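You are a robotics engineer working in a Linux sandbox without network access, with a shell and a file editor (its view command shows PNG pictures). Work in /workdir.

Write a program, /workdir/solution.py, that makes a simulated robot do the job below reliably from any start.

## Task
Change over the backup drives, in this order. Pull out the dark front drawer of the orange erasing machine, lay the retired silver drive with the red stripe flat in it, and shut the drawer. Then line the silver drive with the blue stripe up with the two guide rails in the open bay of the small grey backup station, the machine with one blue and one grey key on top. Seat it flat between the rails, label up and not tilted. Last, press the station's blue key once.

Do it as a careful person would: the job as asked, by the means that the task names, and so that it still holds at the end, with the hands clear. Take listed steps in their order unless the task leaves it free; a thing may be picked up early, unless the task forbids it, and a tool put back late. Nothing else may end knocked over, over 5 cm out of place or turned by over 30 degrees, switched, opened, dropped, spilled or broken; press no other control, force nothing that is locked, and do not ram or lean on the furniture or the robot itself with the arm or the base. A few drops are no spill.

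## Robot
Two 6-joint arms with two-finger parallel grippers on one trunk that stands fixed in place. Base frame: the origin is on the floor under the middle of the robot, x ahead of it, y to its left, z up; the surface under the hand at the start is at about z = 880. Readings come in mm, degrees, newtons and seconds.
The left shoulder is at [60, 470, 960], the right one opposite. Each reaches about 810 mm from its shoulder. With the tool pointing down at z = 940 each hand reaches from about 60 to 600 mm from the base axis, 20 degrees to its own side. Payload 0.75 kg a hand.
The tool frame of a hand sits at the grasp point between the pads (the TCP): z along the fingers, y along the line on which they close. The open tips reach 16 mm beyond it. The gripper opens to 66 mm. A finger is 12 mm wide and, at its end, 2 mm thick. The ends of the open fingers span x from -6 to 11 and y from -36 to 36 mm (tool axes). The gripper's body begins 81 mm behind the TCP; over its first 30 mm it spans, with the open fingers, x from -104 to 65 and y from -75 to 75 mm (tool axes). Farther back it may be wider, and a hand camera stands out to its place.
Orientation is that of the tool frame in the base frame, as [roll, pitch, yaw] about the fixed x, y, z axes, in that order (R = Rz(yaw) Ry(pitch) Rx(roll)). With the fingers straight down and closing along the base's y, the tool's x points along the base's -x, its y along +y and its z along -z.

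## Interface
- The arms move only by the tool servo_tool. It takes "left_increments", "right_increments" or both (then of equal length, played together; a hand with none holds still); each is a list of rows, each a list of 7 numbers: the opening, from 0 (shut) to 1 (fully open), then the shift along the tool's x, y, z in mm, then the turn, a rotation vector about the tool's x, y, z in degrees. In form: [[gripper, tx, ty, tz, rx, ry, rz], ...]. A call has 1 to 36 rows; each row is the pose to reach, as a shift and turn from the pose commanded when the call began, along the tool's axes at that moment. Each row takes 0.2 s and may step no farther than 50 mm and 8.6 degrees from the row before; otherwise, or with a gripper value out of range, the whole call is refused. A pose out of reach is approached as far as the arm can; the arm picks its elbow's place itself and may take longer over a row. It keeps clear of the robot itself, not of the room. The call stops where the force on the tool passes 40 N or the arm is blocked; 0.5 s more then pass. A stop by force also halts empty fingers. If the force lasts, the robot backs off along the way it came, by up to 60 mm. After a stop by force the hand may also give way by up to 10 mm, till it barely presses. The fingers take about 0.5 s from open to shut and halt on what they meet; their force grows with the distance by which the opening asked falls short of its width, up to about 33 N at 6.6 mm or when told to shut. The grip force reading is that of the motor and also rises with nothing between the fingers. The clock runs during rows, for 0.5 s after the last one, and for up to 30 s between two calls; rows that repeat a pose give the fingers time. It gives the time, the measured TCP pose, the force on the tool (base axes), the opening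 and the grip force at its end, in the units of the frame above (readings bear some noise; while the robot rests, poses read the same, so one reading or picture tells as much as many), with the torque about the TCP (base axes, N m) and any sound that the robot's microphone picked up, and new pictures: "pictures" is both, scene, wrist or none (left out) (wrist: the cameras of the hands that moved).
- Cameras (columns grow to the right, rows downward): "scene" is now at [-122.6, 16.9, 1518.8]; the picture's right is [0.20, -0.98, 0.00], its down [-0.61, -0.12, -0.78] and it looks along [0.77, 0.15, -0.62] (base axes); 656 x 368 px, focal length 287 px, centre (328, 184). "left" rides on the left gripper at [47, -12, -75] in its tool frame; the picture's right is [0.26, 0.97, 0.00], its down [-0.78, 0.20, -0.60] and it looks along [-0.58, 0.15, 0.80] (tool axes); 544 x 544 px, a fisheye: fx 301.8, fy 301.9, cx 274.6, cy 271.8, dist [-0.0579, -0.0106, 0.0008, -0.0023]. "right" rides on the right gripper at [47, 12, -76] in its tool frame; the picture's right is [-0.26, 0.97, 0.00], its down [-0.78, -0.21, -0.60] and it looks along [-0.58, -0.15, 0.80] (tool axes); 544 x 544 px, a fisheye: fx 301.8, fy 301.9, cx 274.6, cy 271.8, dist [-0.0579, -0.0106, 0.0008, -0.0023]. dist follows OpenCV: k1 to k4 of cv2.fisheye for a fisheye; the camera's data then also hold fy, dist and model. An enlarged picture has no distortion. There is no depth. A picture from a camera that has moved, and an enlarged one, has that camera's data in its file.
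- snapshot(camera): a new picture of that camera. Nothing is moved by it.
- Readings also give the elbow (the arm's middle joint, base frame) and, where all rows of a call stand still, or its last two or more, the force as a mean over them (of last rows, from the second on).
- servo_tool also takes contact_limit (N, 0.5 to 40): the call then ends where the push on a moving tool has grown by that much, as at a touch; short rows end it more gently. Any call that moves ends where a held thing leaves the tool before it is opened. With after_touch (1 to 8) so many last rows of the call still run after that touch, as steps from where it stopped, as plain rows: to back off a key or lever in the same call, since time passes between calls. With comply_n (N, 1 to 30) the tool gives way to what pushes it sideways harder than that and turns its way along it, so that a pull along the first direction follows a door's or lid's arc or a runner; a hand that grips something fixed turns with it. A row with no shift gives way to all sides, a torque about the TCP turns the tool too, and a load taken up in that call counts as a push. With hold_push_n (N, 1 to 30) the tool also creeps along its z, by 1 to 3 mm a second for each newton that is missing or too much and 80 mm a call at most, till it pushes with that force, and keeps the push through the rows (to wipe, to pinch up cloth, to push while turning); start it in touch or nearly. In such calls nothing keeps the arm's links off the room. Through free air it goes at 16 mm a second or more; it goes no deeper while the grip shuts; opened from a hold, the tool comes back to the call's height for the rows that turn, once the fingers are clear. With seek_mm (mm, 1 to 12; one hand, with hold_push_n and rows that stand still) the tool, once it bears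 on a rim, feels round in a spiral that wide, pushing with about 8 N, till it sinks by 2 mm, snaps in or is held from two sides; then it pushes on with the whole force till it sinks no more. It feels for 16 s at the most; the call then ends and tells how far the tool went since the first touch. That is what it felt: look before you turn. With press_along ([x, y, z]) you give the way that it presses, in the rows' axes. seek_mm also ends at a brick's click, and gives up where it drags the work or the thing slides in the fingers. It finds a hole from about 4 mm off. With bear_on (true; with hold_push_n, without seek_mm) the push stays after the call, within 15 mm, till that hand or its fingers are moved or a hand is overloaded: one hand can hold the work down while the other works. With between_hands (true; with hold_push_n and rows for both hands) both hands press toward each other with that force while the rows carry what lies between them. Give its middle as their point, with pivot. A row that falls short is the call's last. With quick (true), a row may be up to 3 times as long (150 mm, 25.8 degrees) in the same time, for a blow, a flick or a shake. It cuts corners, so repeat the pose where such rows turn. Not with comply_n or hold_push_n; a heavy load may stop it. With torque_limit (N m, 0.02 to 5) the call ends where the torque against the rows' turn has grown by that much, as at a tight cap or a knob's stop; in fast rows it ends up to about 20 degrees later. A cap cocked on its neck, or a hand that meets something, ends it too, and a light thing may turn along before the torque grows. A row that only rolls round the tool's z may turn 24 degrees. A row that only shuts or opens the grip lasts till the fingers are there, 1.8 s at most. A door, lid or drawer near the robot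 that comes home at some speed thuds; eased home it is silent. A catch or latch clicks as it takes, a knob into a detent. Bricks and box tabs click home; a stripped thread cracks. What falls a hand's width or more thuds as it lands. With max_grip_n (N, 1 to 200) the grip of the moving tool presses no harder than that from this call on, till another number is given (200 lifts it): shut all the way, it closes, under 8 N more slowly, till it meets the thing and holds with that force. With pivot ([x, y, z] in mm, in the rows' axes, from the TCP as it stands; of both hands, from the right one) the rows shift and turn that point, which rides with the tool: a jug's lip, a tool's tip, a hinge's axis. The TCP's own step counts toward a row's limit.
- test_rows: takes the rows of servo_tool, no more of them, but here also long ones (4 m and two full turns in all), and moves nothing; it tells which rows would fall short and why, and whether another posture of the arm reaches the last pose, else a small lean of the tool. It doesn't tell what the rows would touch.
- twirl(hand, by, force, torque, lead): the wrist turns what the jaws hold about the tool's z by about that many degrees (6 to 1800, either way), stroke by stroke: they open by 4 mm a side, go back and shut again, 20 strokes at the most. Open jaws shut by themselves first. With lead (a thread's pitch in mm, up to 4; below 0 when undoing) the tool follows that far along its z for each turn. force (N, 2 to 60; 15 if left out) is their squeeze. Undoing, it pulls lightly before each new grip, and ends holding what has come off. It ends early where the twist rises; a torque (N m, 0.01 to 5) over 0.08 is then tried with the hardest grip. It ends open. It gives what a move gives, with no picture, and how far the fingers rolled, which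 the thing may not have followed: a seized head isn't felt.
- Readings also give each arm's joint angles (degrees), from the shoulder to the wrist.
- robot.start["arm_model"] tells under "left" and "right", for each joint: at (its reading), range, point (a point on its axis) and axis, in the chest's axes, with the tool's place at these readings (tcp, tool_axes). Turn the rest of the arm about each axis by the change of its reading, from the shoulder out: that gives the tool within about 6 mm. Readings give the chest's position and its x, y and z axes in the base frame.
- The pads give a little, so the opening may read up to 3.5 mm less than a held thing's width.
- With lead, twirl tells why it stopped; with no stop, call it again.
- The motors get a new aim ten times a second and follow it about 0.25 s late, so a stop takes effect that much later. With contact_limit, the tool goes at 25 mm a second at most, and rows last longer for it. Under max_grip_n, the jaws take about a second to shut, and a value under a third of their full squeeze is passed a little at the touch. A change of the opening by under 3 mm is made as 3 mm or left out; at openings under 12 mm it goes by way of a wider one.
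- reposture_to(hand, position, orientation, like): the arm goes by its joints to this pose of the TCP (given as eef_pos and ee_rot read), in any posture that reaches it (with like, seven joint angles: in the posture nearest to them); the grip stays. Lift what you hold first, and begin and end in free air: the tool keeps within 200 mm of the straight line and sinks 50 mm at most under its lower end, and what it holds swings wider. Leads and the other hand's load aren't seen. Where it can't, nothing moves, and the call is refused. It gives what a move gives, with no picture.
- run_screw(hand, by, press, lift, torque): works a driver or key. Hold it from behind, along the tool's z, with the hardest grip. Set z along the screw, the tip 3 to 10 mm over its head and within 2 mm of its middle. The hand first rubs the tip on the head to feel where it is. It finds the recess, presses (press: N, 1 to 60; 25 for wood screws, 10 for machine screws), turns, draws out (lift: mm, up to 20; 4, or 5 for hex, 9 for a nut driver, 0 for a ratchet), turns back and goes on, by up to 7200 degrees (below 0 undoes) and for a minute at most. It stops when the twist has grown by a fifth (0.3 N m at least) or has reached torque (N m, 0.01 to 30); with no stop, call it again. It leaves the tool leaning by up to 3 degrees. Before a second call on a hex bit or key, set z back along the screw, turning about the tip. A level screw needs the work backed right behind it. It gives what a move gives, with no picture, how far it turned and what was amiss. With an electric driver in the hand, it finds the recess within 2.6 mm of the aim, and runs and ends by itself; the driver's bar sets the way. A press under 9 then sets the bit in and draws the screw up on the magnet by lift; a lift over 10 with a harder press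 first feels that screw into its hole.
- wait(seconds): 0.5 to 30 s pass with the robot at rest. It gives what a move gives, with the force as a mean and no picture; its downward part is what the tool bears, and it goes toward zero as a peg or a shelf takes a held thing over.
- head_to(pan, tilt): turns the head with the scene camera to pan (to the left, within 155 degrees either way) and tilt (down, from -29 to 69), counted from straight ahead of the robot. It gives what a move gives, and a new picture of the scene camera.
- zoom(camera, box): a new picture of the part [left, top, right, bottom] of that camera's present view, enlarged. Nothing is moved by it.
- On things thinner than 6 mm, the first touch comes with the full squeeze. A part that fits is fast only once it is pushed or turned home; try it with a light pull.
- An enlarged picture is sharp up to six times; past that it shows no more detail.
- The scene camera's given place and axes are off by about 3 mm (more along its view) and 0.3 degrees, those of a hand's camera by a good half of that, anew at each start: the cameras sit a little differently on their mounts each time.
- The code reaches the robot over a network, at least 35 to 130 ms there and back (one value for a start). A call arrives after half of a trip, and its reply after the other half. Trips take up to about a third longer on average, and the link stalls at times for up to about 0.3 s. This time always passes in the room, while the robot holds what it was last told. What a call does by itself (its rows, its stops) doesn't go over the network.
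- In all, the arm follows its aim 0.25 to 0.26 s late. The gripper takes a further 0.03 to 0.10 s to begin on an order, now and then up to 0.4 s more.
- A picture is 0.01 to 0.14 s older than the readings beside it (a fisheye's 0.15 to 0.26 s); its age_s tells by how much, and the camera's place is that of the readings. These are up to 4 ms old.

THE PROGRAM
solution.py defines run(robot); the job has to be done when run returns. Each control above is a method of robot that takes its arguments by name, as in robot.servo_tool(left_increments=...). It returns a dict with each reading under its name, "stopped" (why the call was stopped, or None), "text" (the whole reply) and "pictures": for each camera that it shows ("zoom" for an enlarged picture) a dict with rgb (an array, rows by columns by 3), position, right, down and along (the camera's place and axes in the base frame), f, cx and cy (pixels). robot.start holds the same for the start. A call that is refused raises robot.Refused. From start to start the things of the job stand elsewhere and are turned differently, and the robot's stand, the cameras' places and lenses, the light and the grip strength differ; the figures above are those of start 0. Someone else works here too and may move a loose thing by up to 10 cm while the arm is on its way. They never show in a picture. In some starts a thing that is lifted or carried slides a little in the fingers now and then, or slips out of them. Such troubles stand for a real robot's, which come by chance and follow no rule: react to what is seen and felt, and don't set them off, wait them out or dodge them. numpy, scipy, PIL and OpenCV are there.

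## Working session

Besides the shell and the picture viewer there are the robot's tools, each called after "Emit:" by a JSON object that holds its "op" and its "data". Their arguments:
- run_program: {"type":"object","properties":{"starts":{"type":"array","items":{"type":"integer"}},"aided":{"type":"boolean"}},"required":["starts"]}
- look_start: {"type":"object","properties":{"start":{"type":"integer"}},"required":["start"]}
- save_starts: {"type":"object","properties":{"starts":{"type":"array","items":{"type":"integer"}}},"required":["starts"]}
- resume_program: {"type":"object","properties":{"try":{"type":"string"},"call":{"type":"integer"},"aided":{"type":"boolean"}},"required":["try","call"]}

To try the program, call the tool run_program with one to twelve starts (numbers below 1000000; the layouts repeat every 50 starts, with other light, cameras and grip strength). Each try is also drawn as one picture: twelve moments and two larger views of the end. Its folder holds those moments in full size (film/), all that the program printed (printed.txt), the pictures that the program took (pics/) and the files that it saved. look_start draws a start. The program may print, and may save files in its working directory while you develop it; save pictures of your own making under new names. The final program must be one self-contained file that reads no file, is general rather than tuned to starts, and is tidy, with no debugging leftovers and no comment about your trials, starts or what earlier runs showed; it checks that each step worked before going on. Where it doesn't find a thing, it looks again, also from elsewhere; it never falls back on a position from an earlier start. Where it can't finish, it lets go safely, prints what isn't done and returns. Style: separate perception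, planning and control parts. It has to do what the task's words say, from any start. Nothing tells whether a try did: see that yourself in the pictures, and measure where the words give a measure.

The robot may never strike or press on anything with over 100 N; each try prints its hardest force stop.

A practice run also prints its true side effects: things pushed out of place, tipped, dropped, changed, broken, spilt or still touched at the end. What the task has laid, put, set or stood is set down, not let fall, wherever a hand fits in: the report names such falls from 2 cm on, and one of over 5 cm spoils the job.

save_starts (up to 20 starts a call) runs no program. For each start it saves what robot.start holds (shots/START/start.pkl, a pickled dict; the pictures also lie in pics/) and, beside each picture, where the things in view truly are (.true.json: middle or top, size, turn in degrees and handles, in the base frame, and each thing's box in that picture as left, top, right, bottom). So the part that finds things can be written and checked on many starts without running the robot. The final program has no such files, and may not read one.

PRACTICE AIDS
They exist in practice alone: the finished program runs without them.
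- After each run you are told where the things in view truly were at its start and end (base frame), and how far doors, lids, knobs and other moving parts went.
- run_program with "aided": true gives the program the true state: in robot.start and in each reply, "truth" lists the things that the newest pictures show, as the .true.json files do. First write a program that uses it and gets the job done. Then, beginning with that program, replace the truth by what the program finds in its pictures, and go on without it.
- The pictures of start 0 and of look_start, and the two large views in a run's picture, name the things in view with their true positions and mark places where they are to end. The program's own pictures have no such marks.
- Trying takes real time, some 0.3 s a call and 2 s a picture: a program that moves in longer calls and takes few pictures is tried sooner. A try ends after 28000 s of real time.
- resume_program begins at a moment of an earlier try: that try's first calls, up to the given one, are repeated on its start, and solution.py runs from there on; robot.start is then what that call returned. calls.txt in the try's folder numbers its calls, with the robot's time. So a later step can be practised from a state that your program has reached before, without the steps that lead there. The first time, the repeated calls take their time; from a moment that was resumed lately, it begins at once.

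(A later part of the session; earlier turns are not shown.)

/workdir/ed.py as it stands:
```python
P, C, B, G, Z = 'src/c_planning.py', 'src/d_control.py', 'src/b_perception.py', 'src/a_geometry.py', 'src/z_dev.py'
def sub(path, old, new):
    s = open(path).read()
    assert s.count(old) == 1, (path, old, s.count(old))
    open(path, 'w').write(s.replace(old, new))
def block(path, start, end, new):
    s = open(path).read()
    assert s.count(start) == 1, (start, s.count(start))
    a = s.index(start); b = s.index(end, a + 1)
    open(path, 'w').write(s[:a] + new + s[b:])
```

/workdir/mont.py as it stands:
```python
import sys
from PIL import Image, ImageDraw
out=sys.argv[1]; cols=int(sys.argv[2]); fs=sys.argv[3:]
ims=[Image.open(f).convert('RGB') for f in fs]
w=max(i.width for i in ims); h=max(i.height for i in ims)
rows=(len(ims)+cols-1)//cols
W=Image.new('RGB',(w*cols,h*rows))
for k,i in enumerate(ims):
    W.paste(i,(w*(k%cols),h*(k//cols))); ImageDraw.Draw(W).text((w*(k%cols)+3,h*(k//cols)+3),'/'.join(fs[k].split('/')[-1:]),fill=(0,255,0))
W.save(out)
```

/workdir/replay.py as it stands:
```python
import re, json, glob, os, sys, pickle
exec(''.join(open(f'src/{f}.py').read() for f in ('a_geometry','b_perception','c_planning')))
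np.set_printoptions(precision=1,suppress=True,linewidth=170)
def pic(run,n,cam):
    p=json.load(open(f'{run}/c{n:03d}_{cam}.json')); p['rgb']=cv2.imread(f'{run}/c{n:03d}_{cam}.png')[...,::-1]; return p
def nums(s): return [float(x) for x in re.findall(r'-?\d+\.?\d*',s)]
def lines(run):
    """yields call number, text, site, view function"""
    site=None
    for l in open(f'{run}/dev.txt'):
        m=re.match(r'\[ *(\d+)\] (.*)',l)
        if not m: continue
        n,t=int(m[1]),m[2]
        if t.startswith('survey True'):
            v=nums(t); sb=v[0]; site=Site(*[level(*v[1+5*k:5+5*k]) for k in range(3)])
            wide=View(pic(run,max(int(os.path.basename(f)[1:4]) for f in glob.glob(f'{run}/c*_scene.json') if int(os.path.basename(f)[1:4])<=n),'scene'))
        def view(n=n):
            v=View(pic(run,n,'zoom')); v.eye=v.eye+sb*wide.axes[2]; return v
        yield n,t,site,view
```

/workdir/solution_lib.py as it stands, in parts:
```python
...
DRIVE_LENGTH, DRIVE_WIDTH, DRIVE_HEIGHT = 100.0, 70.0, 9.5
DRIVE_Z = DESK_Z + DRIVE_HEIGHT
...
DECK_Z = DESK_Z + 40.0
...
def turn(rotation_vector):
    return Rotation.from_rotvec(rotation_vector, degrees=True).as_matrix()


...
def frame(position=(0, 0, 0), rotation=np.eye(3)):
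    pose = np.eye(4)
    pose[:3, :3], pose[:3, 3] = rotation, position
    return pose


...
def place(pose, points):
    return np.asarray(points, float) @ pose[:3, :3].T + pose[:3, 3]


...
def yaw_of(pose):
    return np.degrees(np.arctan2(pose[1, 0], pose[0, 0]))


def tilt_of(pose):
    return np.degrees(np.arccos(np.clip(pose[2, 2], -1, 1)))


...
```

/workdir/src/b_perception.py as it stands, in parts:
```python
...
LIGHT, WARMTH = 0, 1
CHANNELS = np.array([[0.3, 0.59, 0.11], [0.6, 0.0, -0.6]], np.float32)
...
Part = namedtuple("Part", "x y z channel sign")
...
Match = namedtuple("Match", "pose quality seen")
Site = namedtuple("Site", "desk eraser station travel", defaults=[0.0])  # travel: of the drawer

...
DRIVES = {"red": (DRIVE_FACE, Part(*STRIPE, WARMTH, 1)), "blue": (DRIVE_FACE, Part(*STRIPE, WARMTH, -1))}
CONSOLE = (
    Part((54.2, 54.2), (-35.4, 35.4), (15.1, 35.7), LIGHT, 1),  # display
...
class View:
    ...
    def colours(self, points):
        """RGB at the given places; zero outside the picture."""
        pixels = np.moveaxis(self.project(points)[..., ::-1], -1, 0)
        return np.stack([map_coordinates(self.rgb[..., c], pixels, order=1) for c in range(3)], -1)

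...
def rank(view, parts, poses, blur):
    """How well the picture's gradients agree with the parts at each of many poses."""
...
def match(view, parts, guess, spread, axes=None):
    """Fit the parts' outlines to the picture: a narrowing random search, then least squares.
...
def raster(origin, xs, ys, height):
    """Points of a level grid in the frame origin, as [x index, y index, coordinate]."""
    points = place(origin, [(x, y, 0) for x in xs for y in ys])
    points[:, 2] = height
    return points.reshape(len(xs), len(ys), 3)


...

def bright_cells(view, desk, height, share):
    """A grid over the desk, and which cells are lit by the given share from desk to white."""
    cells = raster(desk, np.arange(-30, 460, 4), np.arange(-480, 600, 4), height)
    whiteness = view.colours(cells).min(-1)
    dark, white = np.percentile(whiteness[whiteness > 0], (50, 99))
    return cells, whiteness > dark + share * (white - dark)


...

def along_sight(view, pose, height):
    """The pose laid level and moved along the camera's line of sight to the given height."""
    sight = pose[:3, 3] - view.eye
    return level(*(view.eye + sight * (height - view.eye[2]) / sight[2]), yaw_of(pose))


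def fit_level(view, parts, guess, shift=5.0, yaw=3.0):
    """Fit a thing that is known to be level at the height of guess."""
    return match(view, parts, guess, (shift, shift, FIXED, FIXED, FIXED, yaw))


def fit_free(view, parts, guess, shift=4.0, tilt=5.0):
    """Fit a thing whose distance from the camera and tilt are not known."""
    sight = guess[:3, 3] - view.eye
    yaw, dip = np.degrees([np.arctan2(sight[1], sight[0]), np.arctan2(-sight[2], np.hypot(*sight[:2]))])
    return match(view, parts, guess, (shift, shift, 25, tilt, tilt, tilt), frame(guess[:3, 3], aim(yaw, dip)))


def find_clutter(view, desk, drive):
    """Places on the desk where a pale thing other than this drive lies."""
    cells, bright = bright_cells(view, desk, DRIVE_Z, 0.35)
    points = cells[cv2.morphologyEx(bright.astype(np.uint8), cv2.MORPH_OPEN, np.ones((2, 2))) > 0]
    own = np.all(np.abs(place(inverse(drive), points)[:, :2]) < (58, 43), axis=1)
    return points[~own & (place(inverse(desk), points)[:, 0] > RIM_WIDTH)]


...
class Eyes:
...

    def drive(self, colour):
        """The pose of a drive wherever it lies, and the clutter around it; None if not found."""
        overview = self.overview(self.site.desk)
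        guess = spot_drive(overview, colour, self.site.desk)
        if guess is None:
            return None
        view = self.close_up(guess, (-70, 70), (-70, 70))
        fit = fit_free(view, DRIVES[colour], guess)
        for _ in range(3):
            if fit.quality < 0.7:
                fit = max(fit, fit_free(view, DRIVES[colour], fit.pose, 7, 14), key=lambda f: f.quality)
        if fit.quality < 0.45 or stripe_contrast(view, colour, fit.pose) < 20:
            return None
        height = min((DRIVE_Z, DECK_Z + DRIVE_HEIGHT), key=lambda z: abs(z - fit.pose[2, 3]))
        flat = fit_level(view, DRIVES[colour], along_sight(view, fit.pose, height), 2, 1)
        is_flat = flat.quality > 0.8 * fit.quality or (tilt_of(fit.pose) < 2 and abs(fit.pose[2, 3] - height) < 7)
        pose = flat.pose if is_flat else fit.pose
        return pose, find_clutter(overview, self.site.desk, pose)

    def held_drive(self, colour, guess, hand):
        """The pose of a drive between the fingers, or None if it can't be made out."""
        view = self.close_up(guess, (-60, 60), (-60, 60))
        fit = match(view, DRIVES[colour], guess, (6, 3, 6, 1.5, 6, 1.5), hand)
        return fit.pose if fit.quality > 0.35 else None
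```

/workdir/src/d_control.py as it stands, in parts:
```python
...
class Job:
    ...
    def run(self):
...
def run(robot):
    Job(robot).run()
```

Emit:
{"op": "run_program", "data": {"starts": [117,114,55], "aided": true}}

```text
start 117: the program ran to its end; ended at 449 s after 342 calls; force stops 0; side effects: drive old was dropped, not set down; retired drive was let fall 8 cm into its place; picture: runs/019_start117/film.png
truly, at the start (base frame, mm): degausser tray middle [506.0, -50.0, 928.0], slid to 0.0 (shut 0.0, open 145.0); retired drive middle [294.0, 135.0, 885.0], turned -119.0 degrees; weekly backup drive middle [333.0, 265.0, 885.0], turned -38.0 degrees; backup station bay top [577.0, 250.0, 920.0], turned -90.0 degrees; backup station backup key middle [665.0, 278.0, 968.0], slid to -0.0 (shut 0.0, open 2.0); drive crusher lever middle [506.0, -420.0, 1241.0], turned to -0.0 degrees (shut 0.0, open 52.0); drive crusher ram middle [540.0, -420.0, 972.0], slid to 0.0 (shut 0.0, open 30.0); degausser power switch middle [459.0, 51.0, 938.0], slid to 0.0 (shut 0.0, open 12.0); voice recorder middle [305.0, 460.0, 889.0], turned -76.0 degrees; degausser erase key middle [462.0, -120.0, 1015.0], slid to -0.0 (shut 0.0, open 2.0); backup station middle [595.0, 250.0, 922.0], turned -90.0 degrees; microfiche drawer middle [392.0, 170.0, 740.0], slid to 0.0 (shut 0.0, open 343.0); backup station verify key middle [665.0, 222.0, 968.0], slid to -0.0 (shut 0.0, open 2.0)
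truly, at the end (base frame, mm): degausser tray middle [506.0, -50.0, 928.0], slid to -0.0 (shut 0.0, open 145.0); retired drive middle [336.0, 153.0, 890.0], turned 26.0 degrees; degausser tray inside top [544.0, -50.0, 919.0], turned -90.0 degrees; weekly backup drive middle [333.0, 265.0, 885.0], turned -38.0 degrees; backup station bay top [577.0, 250.0, 920.0], turned -90.0 degrees; backup station backup key middle [665.0, 278.0, 968.0], slid to -0.0 (shut 0.0, open 2.0); voice recorder middle [305.0, 460.0, 889.0], turned -76.0 degrees; drive crusher lever middle [506.0, -420.0, 1241.0], turned to -0.0 degrees (shut 0.0, open 52.0); drive crusher ram middle [540.0, -420.0, 972.0], slid to 0.0 (shut 0.0, open 30.0); dictation cassette middle [275.0, 650.0, 884.0], turned -102.0 degrees; dictation deck stop key middle [490.0, 645.0, 928.0], slid to -0.0 (shut 0.0, open 2.0); degausser erase key middle [462.0, -120.0, 1015.0], slid to -0.0 (shut 0.0, open 2.0); dictation deck play key middle [490.0, 695.0, 928.0], slid to -0.0 (shut 0.0, open 2.0); dictation cassette middle [305.0, 760.0, 884.0], turned -81.0 degrees; index d drawer middle [404.0, 547.0, 742.0], slid to 0.0 (shut 0.0, open 343.0); recorder charger middle [601.0, 450.0, 900.0], turned -90.0 degrees
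truly, parts that move: degausser tray slides from 0 (shut) to 145 (open) mm: 0 at the start, 0 to 145 on the way, -0 at the end; backup station backup key slides from 0 (shut) to 2 (open) mm: -0 at the start, -0 to -0 on the way, -0 at the end; drive crusher lever turns from 0 (shut) to 52 (open) degrees: -0 at the start, -0 to -0 on the way, -0 at the end; drive crusher ram slides from 0 (shut) to 30 (open) mm: 0 at the start, 0 to 0 on the way, 0 at the end; degausser power switch slides from 0 (shut) to 12 (open) mm: 0 at the start, 0 to 0 on the way, 0 at the end; degausser erase key slides from 0 (shut) to 2 (open) mm: -0 at the start, -0 to -0 on the way, -0 at the end; microfiche drawer slides from 0 (shut) to 343 (open) mm: 0 at the start, 0 to 0 on the way, 0 at the end; backup station verify key slides from 0 (shut) to 2 (open) mm: -0 at the start, -0 to -0 on the way, -0 at the end
Setback: the red drive is not in sight, so the drawer was moved in case it hides it
Setback: the red drive is not in sight, so the drawer was moved in case it hides it
Setback: the red drive is not in sight, so the drawer was moved in case it hides it
Setback: the red drive is not in sight, so the drawer was moved in case it hides it
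Setback: the red drive is not in sight, so the drawer was moved in case it hides it
Setback: the red drive is not in sight, so the drawer was moved in case it hides it
Setback: the red drive is not in sight, so the drawer was moved in case it hides it
Not done: lay the red drive in the eraser's drawer; shut the drawer; seat the blue drive in the bay; press the blue key.

start 114: the program ran to its end; ended at 417 s after 277 calls; force stops 0; side effects: none; picture: runs/019_start114/film.png
truly, at the start (base frame, mm): degausser tray middle [506.0, -100.0, 928.0], slid to 0.0 (shut 0.0, open 145.0); retired drive middle [333.0, 50.0, 885.0], turned -158.0 degrees; weekly backup drive middle [286.0, 219.0, 885.0], turned 23.0 degrees; backup station bay top [577.0, 200.0, 920.0], turned -90.0 degrees; backup station backup key middle [665.0, 228.0, 968.0], slid to -0.0 (shut 0.0, open 2.0); drive crusher lever middle [506.0, -470.0, 1241.0], turned to -0.0 degrees (shut 0.0, open 52.0); voice recorder middle [305.0, 410.0, 889.0], turned -76.0 degrees; drive crusher ram middle [540.0, -470.0, 972.0], slid to 0.0 (shut 0.0, open 30.0); backup station middle [595.0, 200.0, 922.0], turned -90.0 degrees; degausser erase key middle [462.0, -170.0, 1015.0], slid to -0.0 (shut 0.0, open 2.0); backup station verify key middle [665.0, 172.0, 968.0], slid to -0.0 (shut 0.0, open 2.0); microfiche drawer middle [392.0, 120.0, 740.0], slid to 0.0 (shut 0.0, open 343.0); degausser middle [595.0, -100.0, 965.0], turned -90.0 degrees
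truly, at the end (base frame, mm): degausser tray middle [506.0, -100.0, 928.0], slid to -0.0 (shut 0.0, open 145.0); retired drive middle [521.0, -95.0, 924.0], turned -91.0 degrees; weekly backup drive middle [577.0, 199.0, 925.0], turned 90.0 degrees; backup station bay top [577.0, 200.0, 920.0], turned -90.0 degrees; backup station backup key middle [665.0, 228.0, 968.0], slid to -0.0 (shut 0.0, open 2.0); voice recorder middle [305.0, 410.0, 889.0], turned -76.0 degrees; drive crusher lever middle [506.0, -470.0, 1241.0], turned to -0.0 degrees (shut 0.0, open 52.0); dictation cassette middle [275.0, 600.0, 884.0], turned -102.0 degrees; drive crusher ram middle [540.0, -470.0, 972.0], slid to 0.0 (shut 0.0, open 30.0); dictation deck erase key middle [490.0, 545.0, 928.0], slid to -0.0 (shut 0.0, open 2.0); degausser erase key middle [462.0, -170.0, 1015.0], slid to -0.0 (shut 0.0, open 2.0); dictation deck play key middle [490.0, 645.0, 928.0], slid to -0.0 (shut 0.0, open 2.0); dictation cassette middle [305.0, 710.0, 884.0], turned -81.0 degrees; dictation deck rewind key middle [490.0, 695.0, 928.0], slid to -0.0 (shut 0.0, open 2.0); index d drawer middle [404.0, 497.0, 742.0], slid to 0.0 (shut 0.0, open 343.0); dictation deck middle [565.0, 620.0, 909.0], turned -90.0 degrees
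truly, parts that move: degausser tray slides from 0 (shut) to 145 (open) mm: 0 at the start, 0 to 145 on the way, -0 at the end; backup station backup key slides from 0 (shut) to 2 (open) mm: -0 at the start, -0 to 2 on the way, -0 at the end; drive crusher lever turns from 0 (shut) to 52 (open) degrees: -0 at the start, -0 to -0 on the way, -0 at the end; drive crusher ram slides from 0 (shut) to 30 (open) mm: 0 at the start, 0 to 0 on the way, 0 at the end; degausser erase key slides from 0 (shut) to 2 (open) mm: -0 at the start, -0 to -0 on the way, -0 at the end; backup station verify key slides from 0 (shut) to 2 (open) mm: -0 at the start, -0 to -0 on the way, -0 at the end; microfiche drawer slides from 0 (shut) to 343 (open) mm: 0 at the start, 0 to 0 on the way, 0 at the end; dictation deck erase key slides from 0 (shut) to 2 (open) mm: -0 at the start, -0 to -0 on the way, -0 at the end
Done.

start 55: the program ran to its end; ended at 441 s after 337 calls; force stops 0; side effects: drive old doesn't lie flat; picture: runs/019_start55/film.png
truly, at the start (base frame, mm): degausser tray middle [506.0, -150.0, 928.0], slid to 0.0 (shut 0.0, open 145.0); retired drive middle [284.0, 6.0, 885.0], turned -48.0 degrees; weekly backup drive middle [323.0, 162.0, 885.0], turned -48.0 degrees; backup station bay top [577.0, 150.0, 920.0], turned -90.0 degrees; backup station backup key middle [665.0, 178.0, 968.0], slid to -0.0 (shut 0.0, open 2.0); degausser erase key middle [462.0, -220.0, 1015.0], slid to -0.0 (shut 0.0, open 2.0); voice recorder middle [305.0, 360.0, 889.0], turned -76.0 degrees; degausser middle [595.0, -150.0, 965.0], turned -90.0 degrees; backup station middle [595.0, 150.0, 922.0], turned -90.0 degrees; backup station verify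 key middle [665.0, 122.0, 968.0], slid to -0.0 (shut 0.0, open 2.0); microfiche drawer middle [392.0, 70.0, 740.0], slid to 0.0 (shut 0.0, open 343.0); dictation deck erase key middle [490.0, 495.0, 928.0], slid to -0.0 (shut 0.0, open 2.0); drive crusher lever middle [506.0, -520.0, 1241.0], turned to -0.0 degrees (shut 0.0, open 52.0); recorder charger middle [601.0, 350.0, 900.0], turned -90.0 degrees; dictation cassette middle [275.0, 550.0, 884.0], turned -102.0 degrees
truly, at the end (base frame, mm): degausser tray middle [494.0, -150.0, 928.0], slid to 11.7 (shut 0.0, open 145.0); retired drive middle [492.0, -132.0, 946.0], turned -90.0 degrees; weekly backup drive middle [323.0, 162.0, 885.0], turned -48.0 degrees; backup station bay top [577.0, 150.0, 920.0], turned -90.0 degrees; backup station backup key middle [665.0, 178.0, 968.0], slid to -0.0 (shut 0.0, open 2.0); voice recorder middle [305.0, 360.0, 889.0], turned -76.0 degrees; dictation cassette middle [275.0, 550.0, 884.0], turned -102.0 degrees; drive crusher lever middle [506.0, -520.0, 1241.0], turned to -0.0 degrees (shut 0.0, open 52.0); degausser erase key middle [462.0, -220.0, 1015.0], slid to -0.0 (shut 0.0, open 2.0); dictation deck erase key middle [490.0, 495.0, 928.0], slid to -0.0 (shut 0.0, open 2.0); dictation deck stop key middle [490.0, 545.0, 928.0], slid to -0.0 (shut 0.0, open 2.0); drive crusher ram middle [540.0, -520.0, 972.0], slid to 0.0 (shut 0.0, open 30.0); dictation cassette middle [305.0, 660.0, 884.0], turned -81.0 degrees; dictation deck rewind key middle [490.0, 645.0, 928.0], slid to -0.0 (shut 0.0, open 2.0); dictation deck middle [565.0, 570.0, 909.0], turned -90.0 degrees; index d drawer middle [404.0, 447.0, 742.0], slid to 0.0 (shut 0.0, open 343.0)
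truly, parts that move: degausser tray slides from 0 (shut) to 145 (open) mm: 0 at the start, 0 to 145 on the way, 11.7 at the end; backup station backup key slides from 0 (shut) to 2 (open) mm: -0 at the start, -0 to -0 on the way, -0 at the end; degausser erase key slides from 0 (shut) to 2 (open) mm: -0 at the start, -0 to -0 on the way, -0 at the end; backup station verify key slides from 0 (shut) to 2 (open) mm: -0 at the start, -0 to -0 on the way, -0 at the end; microfiche drawer slides from 0 (shut) to 343 (open) mm: 0 at the start, 0 to 0 on the way, 0 at the end; dictation deck erase key slides from 0 (shut) to 2 (open) mm: -0 at the start, -0 to -0 on the way, -0 at the end; drive crusher lever turns from 0 (shut) to 52 (open) degrees: -0 at the start, -0 to -0 on the way, -0 at the end; dictation deck stop key slides from 0 (shut) to 2 (open) mm: -0 at the start, -0 to -0 on the way, -0 at the end
Setback: the red drive is not in sight, so the drawer was moved in case it hides it
Setback: the red drive is not in sight, so the drawer was moved in case it hides it
Setback: the red drive is not in sight, so the drawer was moved in case it hides it
Setback: the red drive is not in sight, so the drawer was moved in case it hides it
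Setback: the red drive is not in sight, so the drawer was moved in case it hides it
Setback: the red drive is not in sight, so the drawer was moved in case it hides it
Setback: the red drive is not in sight, so the drawer was moved in case it hides it
Not done: lay the red drive in the eraser's drawer; shut the drawer; seat the blue drive in the bay; press the blue key.
```

```bash
cd /workdir && grep -A8 DROP runs/019_start114/dev.txt | grep -e DROP -e 'drive ' -e touch | cut -c1-170; cat > dropm.py <<'EOF'
import glob,re,subprocess,sys
fs=[]
for r in sys.argv[1:]:
    r='runs/'+r
    for n in re.findall(r'\[ *(\d+)\] DROP',open(r+'/dev.txt').read()):
        z=[f for f in sorted(glob.glob(r+'/c*_zoom.png')) if int(f.split('/')[-1][1:4])>int(n)]
        fs+=z[1:2]
subprocess.run(['python','mont.py','tmp/m1.png','2',*fs])
EOF
python dropm.py 019_start117 019_start55 019_start114; grep -A4 DROP runs/019_start{117,55}/dev.txt | cut -c1-150
```

```text
[ 73] DROP (-45, 32, 78, 35)
[ 80] drive red [ 367.7 -103.4  929.5] yaw 178.6 tilt 0.0 q 0.78 0.78 true [376.0, -95.0, 924.0] 179 0 [-90.5   5.5  49.5] yaw 178.3 tilt 0.0
[ 99] drive blue [277.7 208.7 889.5] yaw -67.2 tilt 0.0 q 0.97 0.97 true [286.0, 219.0, 885.0] -67 0 inset 84.2
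[141] DROP (-65, 0, 24, 15)
[147] drive blue [399.2 197.9 889.5] yaw 1.2 tilt 0.0 q 0.85 0.85 true [408.0, 208.0, 885.0] 1 0 inset 205.7
[147] touch ('left', 'drag', array([414. , 198.2, 906. ]), array([-185.7,    1.2,    0. ]), 0)
[159] drive blue [216.  198.6 889.5] yaw 2.2 tilt 0.0 q 0.82 0.82 true [224.0, 209.0, 885.0] 2 0 inset 22.5
[177] DROP (-28, 0, 22, 15)
[183] drive blue [435.2 192.1 909.9] yaw 0.7 tilt 23.5 q 0.30 0.30 true [446.0, 202.0, 905.0] 0 25 [-130.2    2.1  -10.1] yaw 0.6 tilt 23.5
[183] touch ('left', 'drag', array([435. , 192.2, 926.3]), array([-45. ,  -0.3,   0. ]), 0)
[195] drive blue [429.2 191.8 889.5] yaw -0.0 tilt 0.0 q 0.87 0.87 true [438.0, 202.0, 885.0] 0 0 inset 235.7
[195] touch ('left', 'drag', array([444., 192., 906.]), array([-215.6,   -2.7,    0. ]), 0)
runs/019_start117/dev.txt:[ 77] DROP (-105, 100, 88, 16)
runs/019_start117/dev.txt-[ 82] knob_travel 145.0 q 0.91 0.91 145.0
runs/019_start117/dev.txt-[ 84] drive red None q 0.70 0.70 true [336.0, 153.0, 890.0] -64 174 None
runs/019_start117/dev.txt-[ 88] knob_travel 145.0 q 0.88 0.85 145.0
runs/019_start117/dev.txt-[ 88] survey True setback 2.3 [200.5   0.  880. ] yaw -0.0 tilt 0.0 [464.5 -55.6 880. ] yaw 0.1 tilt 0.0 [574.3 243.  920. ]
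--
runs/019_start55/dev.txt:[ 78] DROP (-85, 20, 84, 24)
runs/019_start55/dev.txt-[ 83] knob_travel 145.0 q 0.91 0.91 145.0
runs/019_start55/dev.txt-[ 85] drive red None q 0.70 0.70 true [358.0, -132.0, 946.0] -180 27 None
runs/019_start55/dev.txt-[ 89] knob_travel 145.0 q 0.88 0.86 145.0
runs/019_start55/dev.txt-[ 89] survey True setback -10.3 [195.4   0.  880. ] yaw 0.4 tilt 0.0 [ 460.3 -147.5  880. ] yaw 0.4 tilt 0.0 [567.2 151.6 920
```

View /workdir/tmp/m1.png

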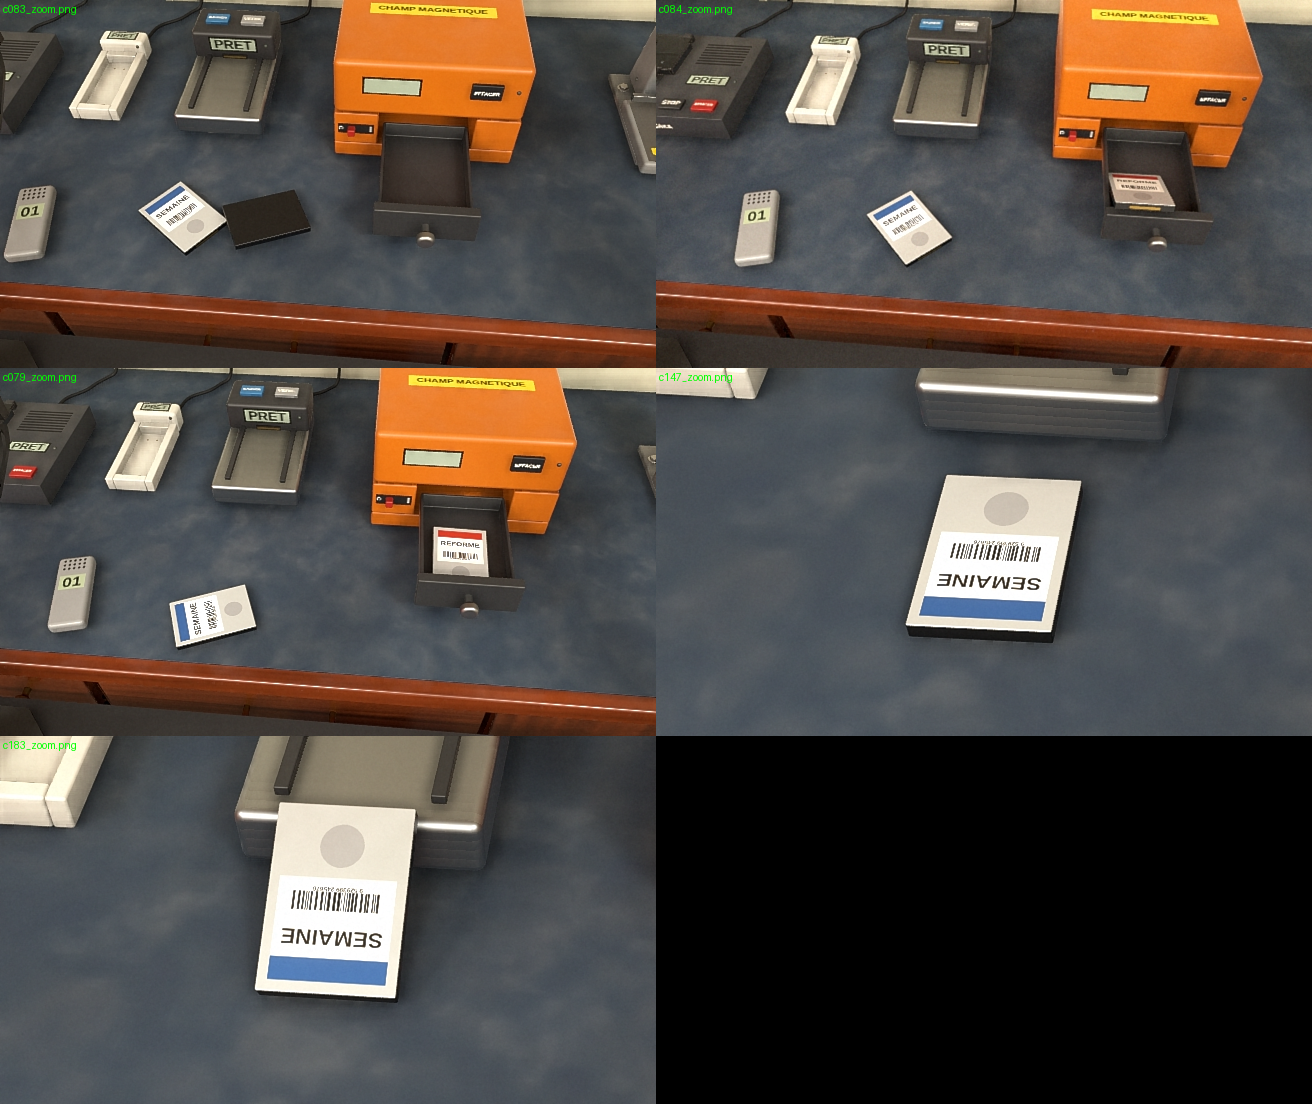

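```bash
cd /workdir && python - <<'EOF'
from ed import *
sub(B, 'Site = namedtuple', 'Drive = namedtuple("Drive", "colour parts pose clutter")\nSite = namedtuple')
sub(B, 'CONSOLE = (', 'UNDERSIDE = (Part((-50, 50), (-35, 35), (-DRIVE_HEIGHT, 0), LIGHT, -1),)\nCONSOLE = (')
block(B, 'def bright_cells(', 'def along_sight', '''def desk_tones(view, desk, height):
    """A grid over the desk, and the tones there: 0 is the desk's own, 1 is white."""
    cells = raster(desk, np.arange(-30, 460, 4), np.arange(-480, 600, 4), height)
    whiteness = view.colours(cells).min(-1)
    dark, white = np.percentile(whiteness[whiteness > 0], (50, 99))
    return cells, (whiteness > 0) * (whiteness - dark) / (white - dark)


def spot_drive(view, parts, desk, lean):
    """Rough pose of a drive on the desk or a little above it, its far end lowered by lean."""
    cells, tones = desk_tones(view, desk, DRIVE_Z + 15)
    alike = tones < -0.1 if parts is UNDERSIDE else tones > (0.25 if lean else 0.4)
    middles = cells[cv2.blur(alike.astype(np.float32), (8, 8)) > 0.6]
    if len(middles) == 0:
        return None
    poses = np.repeat([frame(middle) for middle in middles[::len(middles) // 1500 + 1]], 36, axis=0)
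    poses[:, :3, :3] = turn((0, lean, 0)) @ turn([(0, 0, 10 * (k % 36)) for k in range(len(poses))])
    poses = poses[np.argsort(-rank(view, parts, poses, 2.5))[:1500]]
    return next((pose for pose in poses if has_its_colours(view, parts, pose)), None)


def has_its_colours(view, parts, pose):
    """Whether a drive's stripe has its colour against the silver, or its underside is black."""
    if parts is UNDERSIDE:
        rim = np.array([(x, y, 0) for x, y in product((-50, 0, 50), (-35, 0, 35)) if x or y])
        inner, outer = (view.colours(place(pose, scale * rim)) @ CHANNELS[LIGHT] for scale in (0.6, 1.5))
        return inner.max() < 0.75 * np.median(outer)
    stripe, silver = view.colours(place(pose, [[(x, y, 0) for y in range(-20, 21, 10)] for x in (-38, 22)]))
    is_silver = np.median(silver.min(-1)) > 1.1 * np.median(stripe.min(-1))
    return is_silver and parts[1].sign * np.median((stripe - silver) @ CHANNELS[WARMTH]) > 20


''')
sub(B, '''    cells, bright = bright_cells(view, desk, DRIVE_Z, 0.35)
    points = cells[cv2.morphologyEx(bright.astype(np.uint8)''', '''    cells, tones = desk_tones(view, desk, DRIVE_Z)
    points = cells[cv2.morphologyEx((tones > 0.35).astype(np.uint8)''')
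block(B, '    def drive(self, colour):', '    def held_drive', '''    def fit_drive(self, parts, guess):
        """The pose of a drive near guess, exactly level if it lies flat; None if there is none."""
        view = self.close_up(guess, (-70, 70), (-70, 70))
        fit = fit_free(view, parts, guess)
        for _ in range(3):
            if fit.quality < 0.7:
                fit = max(fit, fit_free(view, parts, fit.pose, 7, 14), key=lambda other: other.quality)
        if fit.quality < 0.5 or not has_its_colours(view, parts, fit.pose):
            return None
        height = min((DRIVE_Z, DECK_Z + DRIVE_HEIGHT), key=lambda z: abs(z - fit.pose[2, 3]))
        flat = fit_level(view, parts, along_sight(view, fit.pose, height), 2, 1)
        nearly_flat = tilt_of(fit.pose) < 2 and abs(fit.pose[2, 3] - height) < 7
        return flat.pose if nearly_flat or flat.quality > 0.8 * fit.quality else fit.pose

    def drive(self, colour, parts):
        """A drive that shows the given parts, wherever it lies or leans; None if not found."""
        overview = self.overview(self.site.desk)
        for lean in (0, 27, -27):
            guess = spot_drive(overview, parts, self.site.desk, lean)
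            pose = None if guess is None else self.fit_drive(parts, guess)
            if pose is not None:
                return Drive(colour, parts, pose, find_clutter(overview, self.site.desk, pose))
        return None

''')
sub(B, "def held_drive(self, colour, guess, hand):", "def held_drive(self, parts, guess, hand):")
sub(B, "fit = match(view, DRIVES[colour], guess, (6, 3, 6", "fit = match(view, parts, guess, (6, 3, 6")
EOF
cat > t_spot.py <<'EOF'
from replay import *
class L:
    def __init__(s,run): s.run=run
class E(Eyes):
    def overview(s,d): return s.v
    def close_up(s,*a): return s.v
for run,n,true in (('018_start114',81,'flat down'),('019_start117',83,'336 153 890 174'),('019_start55',84,'358 -132 946 27'),('019_start114',79,'in tray'),('019_start114',182,'blue leaning'),('017_start2',12,''),('017_start64',12,''),('017_start69',311,''),('017_start54',76,''),('017_start61',12,''),('017_start67',12,'')):
    for k,t,site,view in lines('runs/'+run):
        if k>=n-1 and site: break
    e=E(None); e.site=site; e.v=view(n)
    print(run,true)
    for name,parts in (*DRIVES.items(),('under',UNDERSIDE)):
        for lean in (0,27,-27):
            g=spot_drive(e.v,parts,site.desk,lean)
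            if g is None: print('    ',name,lean,'no guess'); continue
            p=e.fit_drive(parts,g); f=fit_free(e.v,parts,g)
            print('    ',name,lean,'guess',g[:3,3],'q %.2f'%f.quality,None if p is None else (p[:3,3],round(yaw_of(p)),round(tilt_of(p))))
            if p is not None: break
EOF
python t_spot.py 2>&1 | awk '/^0/{printf "\n%s:", $0; next} /no guess/{printf " %s%s-", $1,$2; next} {printf "\n%s", $0}' | cut -c1-130
```

```text
018_start114 flat down: red0-
     red 27 guess [588.3 -86.6 904.5] q 0.54 (array([547.2, -78.3, 940.4]), 87, 24)
     blue 0 guess [267.3 204.3 904.5] q 0.99 (array([277.6, 208.7, 889.5]), -67, 0)
     under 0 guess [252.   12.2 904.5] q 1.00 (array([266. ,  10.3, 889.5]), 15, 0)
019_start117 336 153 890 174:
     red 0 guess [319.8 260.2 904.5] q 0.70 None
     red 27 guess [596.3 -19.3 904.5] q 0.54 (array([550.7, -17.6, 941.6]), 91, 24)
     blue 0 guess [315.9 252.2 904.5] q 0.98 (array([328.7, 256.8, 889.5]), -128, 0)
     under 0 guess [324.1 140.2 904.5] q 0.98 (array([336.8, 146.8, 889.5]), 113, 0)
019_start55 358 -132 946 27:
     red 0 guess [307.9 168.6 904.5] q 0.70 None
     red 27 guess [ 393.6 -143.   904.5] q 0.98 (array([ 351. , -127.7,  953.5]), -180, 27)
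     blue 0 guess [304.  160.6 904.5] q 0.98 (array([314.8, 163.8, 889.5]), -138, 0)
     under 0 guess [ 481.4 -122.5  904.5] q 0.58 (array([ 455.4, -125.6,  923.7]), 3, 6)
019_start114 in tray:
     red 0 guess [ 388.5 -107.3  904.5] q 0.90 (array([ 368.5, -103.3,  929.5]), 178, 0)
     blue 0 guess [267.4 204.3 904.5] q 0.99 (array([277.5, 208.6, 889.5]), -67, 0)
     under 0 guess [480.4 -91.  904.5] q 0.53 (array([495.1, -87.4, 901.2]), 3, 12)
019_start114 blue leaning: red0-
     red 27 guess [592.4 -86.6 904.5] q 0.55 (array([548.3, -78.4, 939.3]), 87, 24)
     blue 0 guess [427.4 188.8 904.5] q 1.00 (array([428.3, 189.8, 917. ]), 1, 22)
     under 0 guess [500.4 -98.9 904.5] q 0.67 (array([492.1, -96.1, 907.4]), 86, 5)
017_start2 :
     red 0 guess [368.5  12.  904.5] q 1.00 (array([379.9,  13.5, 889.5]), -167, 0)
     blue 0 guess [336.5 124.  904.5] q 0.99 (array([346.1, 131. , 889.5]), 34, 0)
     under 0 guess [ 556.5 -176.   904.5] q 0.61 (array([ 504.8, -157.5,  977.3]), 78, 36)
017_start64 :
     red 0 guess [317.6  48.  904.5] q 1.00 (array([326.9,  46.9, 889.5]), 112, 0)
     blue 0 guess [269.6 208.  904.5] q 0.99 (array([279.9, 215.2, 889.5]), -67, 0)
     under 0 guess [ 497.6 -140.   904.5] q 0.60 (array([ 441.1, -110.4,  983.3]), 81, 38)
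017_start69 :
     red 0 guess [584.5 152.  904.5] q 0.70 None
     red 27 guess [ 584.5 -140.   904.5] q 0.54 (array([ 546.4, -129.5,  937.3]), 84, 24)
     blue 0 guess [592.5 152.  904.5] q 0.99 (array([564.7, 144.9, 929.5]), 0, 0)
     under 0 guess [ 492.5 -136.   904.5] q 0.66 (array([ 474.8, -145.9,  946.5]), 77, 38)
017_start54 :
     red 0 guess [ 447.6 -147.1  904.5] q 1.00 (array([ 423.9, -141.9,  929.5]), 0, 0)
     blue 0 guess [318.7 128.4 904.5] q 1.00 (array([328.8, 127.9, 889.5]), -158, 0)
     under 0 guess [613.6 429.4 904.5] q 0.66 None
     under 27 guess [ 523.7 -182.9  904.5] q 0.66 (array([ 490.6, -170.9,  937.5]), 77, 31)
017_start61 :
     red 0 guess [274.7  84.1 904.5] q 0.99 (array([286. ,  86.9, 889.5]), 172, 0)
     blue 0 guess [286.4 208.2 904.5] q 1.00 (array([295.8, 212.7, 889.5]), 24, 0)
     under 0 guess [602.  484.7 904.5] q 0.62 None
     under 27 guess [514.9 -71.4 904.5] q 0.83 (array([471.9, -69.2, 955.9]), -4, 39)
017_start67 :
     red 0 guess [282.  131.9 904.5] q 0.99 (array([292.2, 136. , 889.5]), 151, 0)
     blue 0 guess [318.3 259.8 904.5] q 0.98 (array([331.4, 266.4, 889.5]), -128, 0)
     under 0 guess [586.1 143.3 904.5] q 0.38 None
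     under 27 guess [513.8 -16.5 904.5] q 0.85 (array([456.7, -19.5, 972. ]), -1, 39)
```

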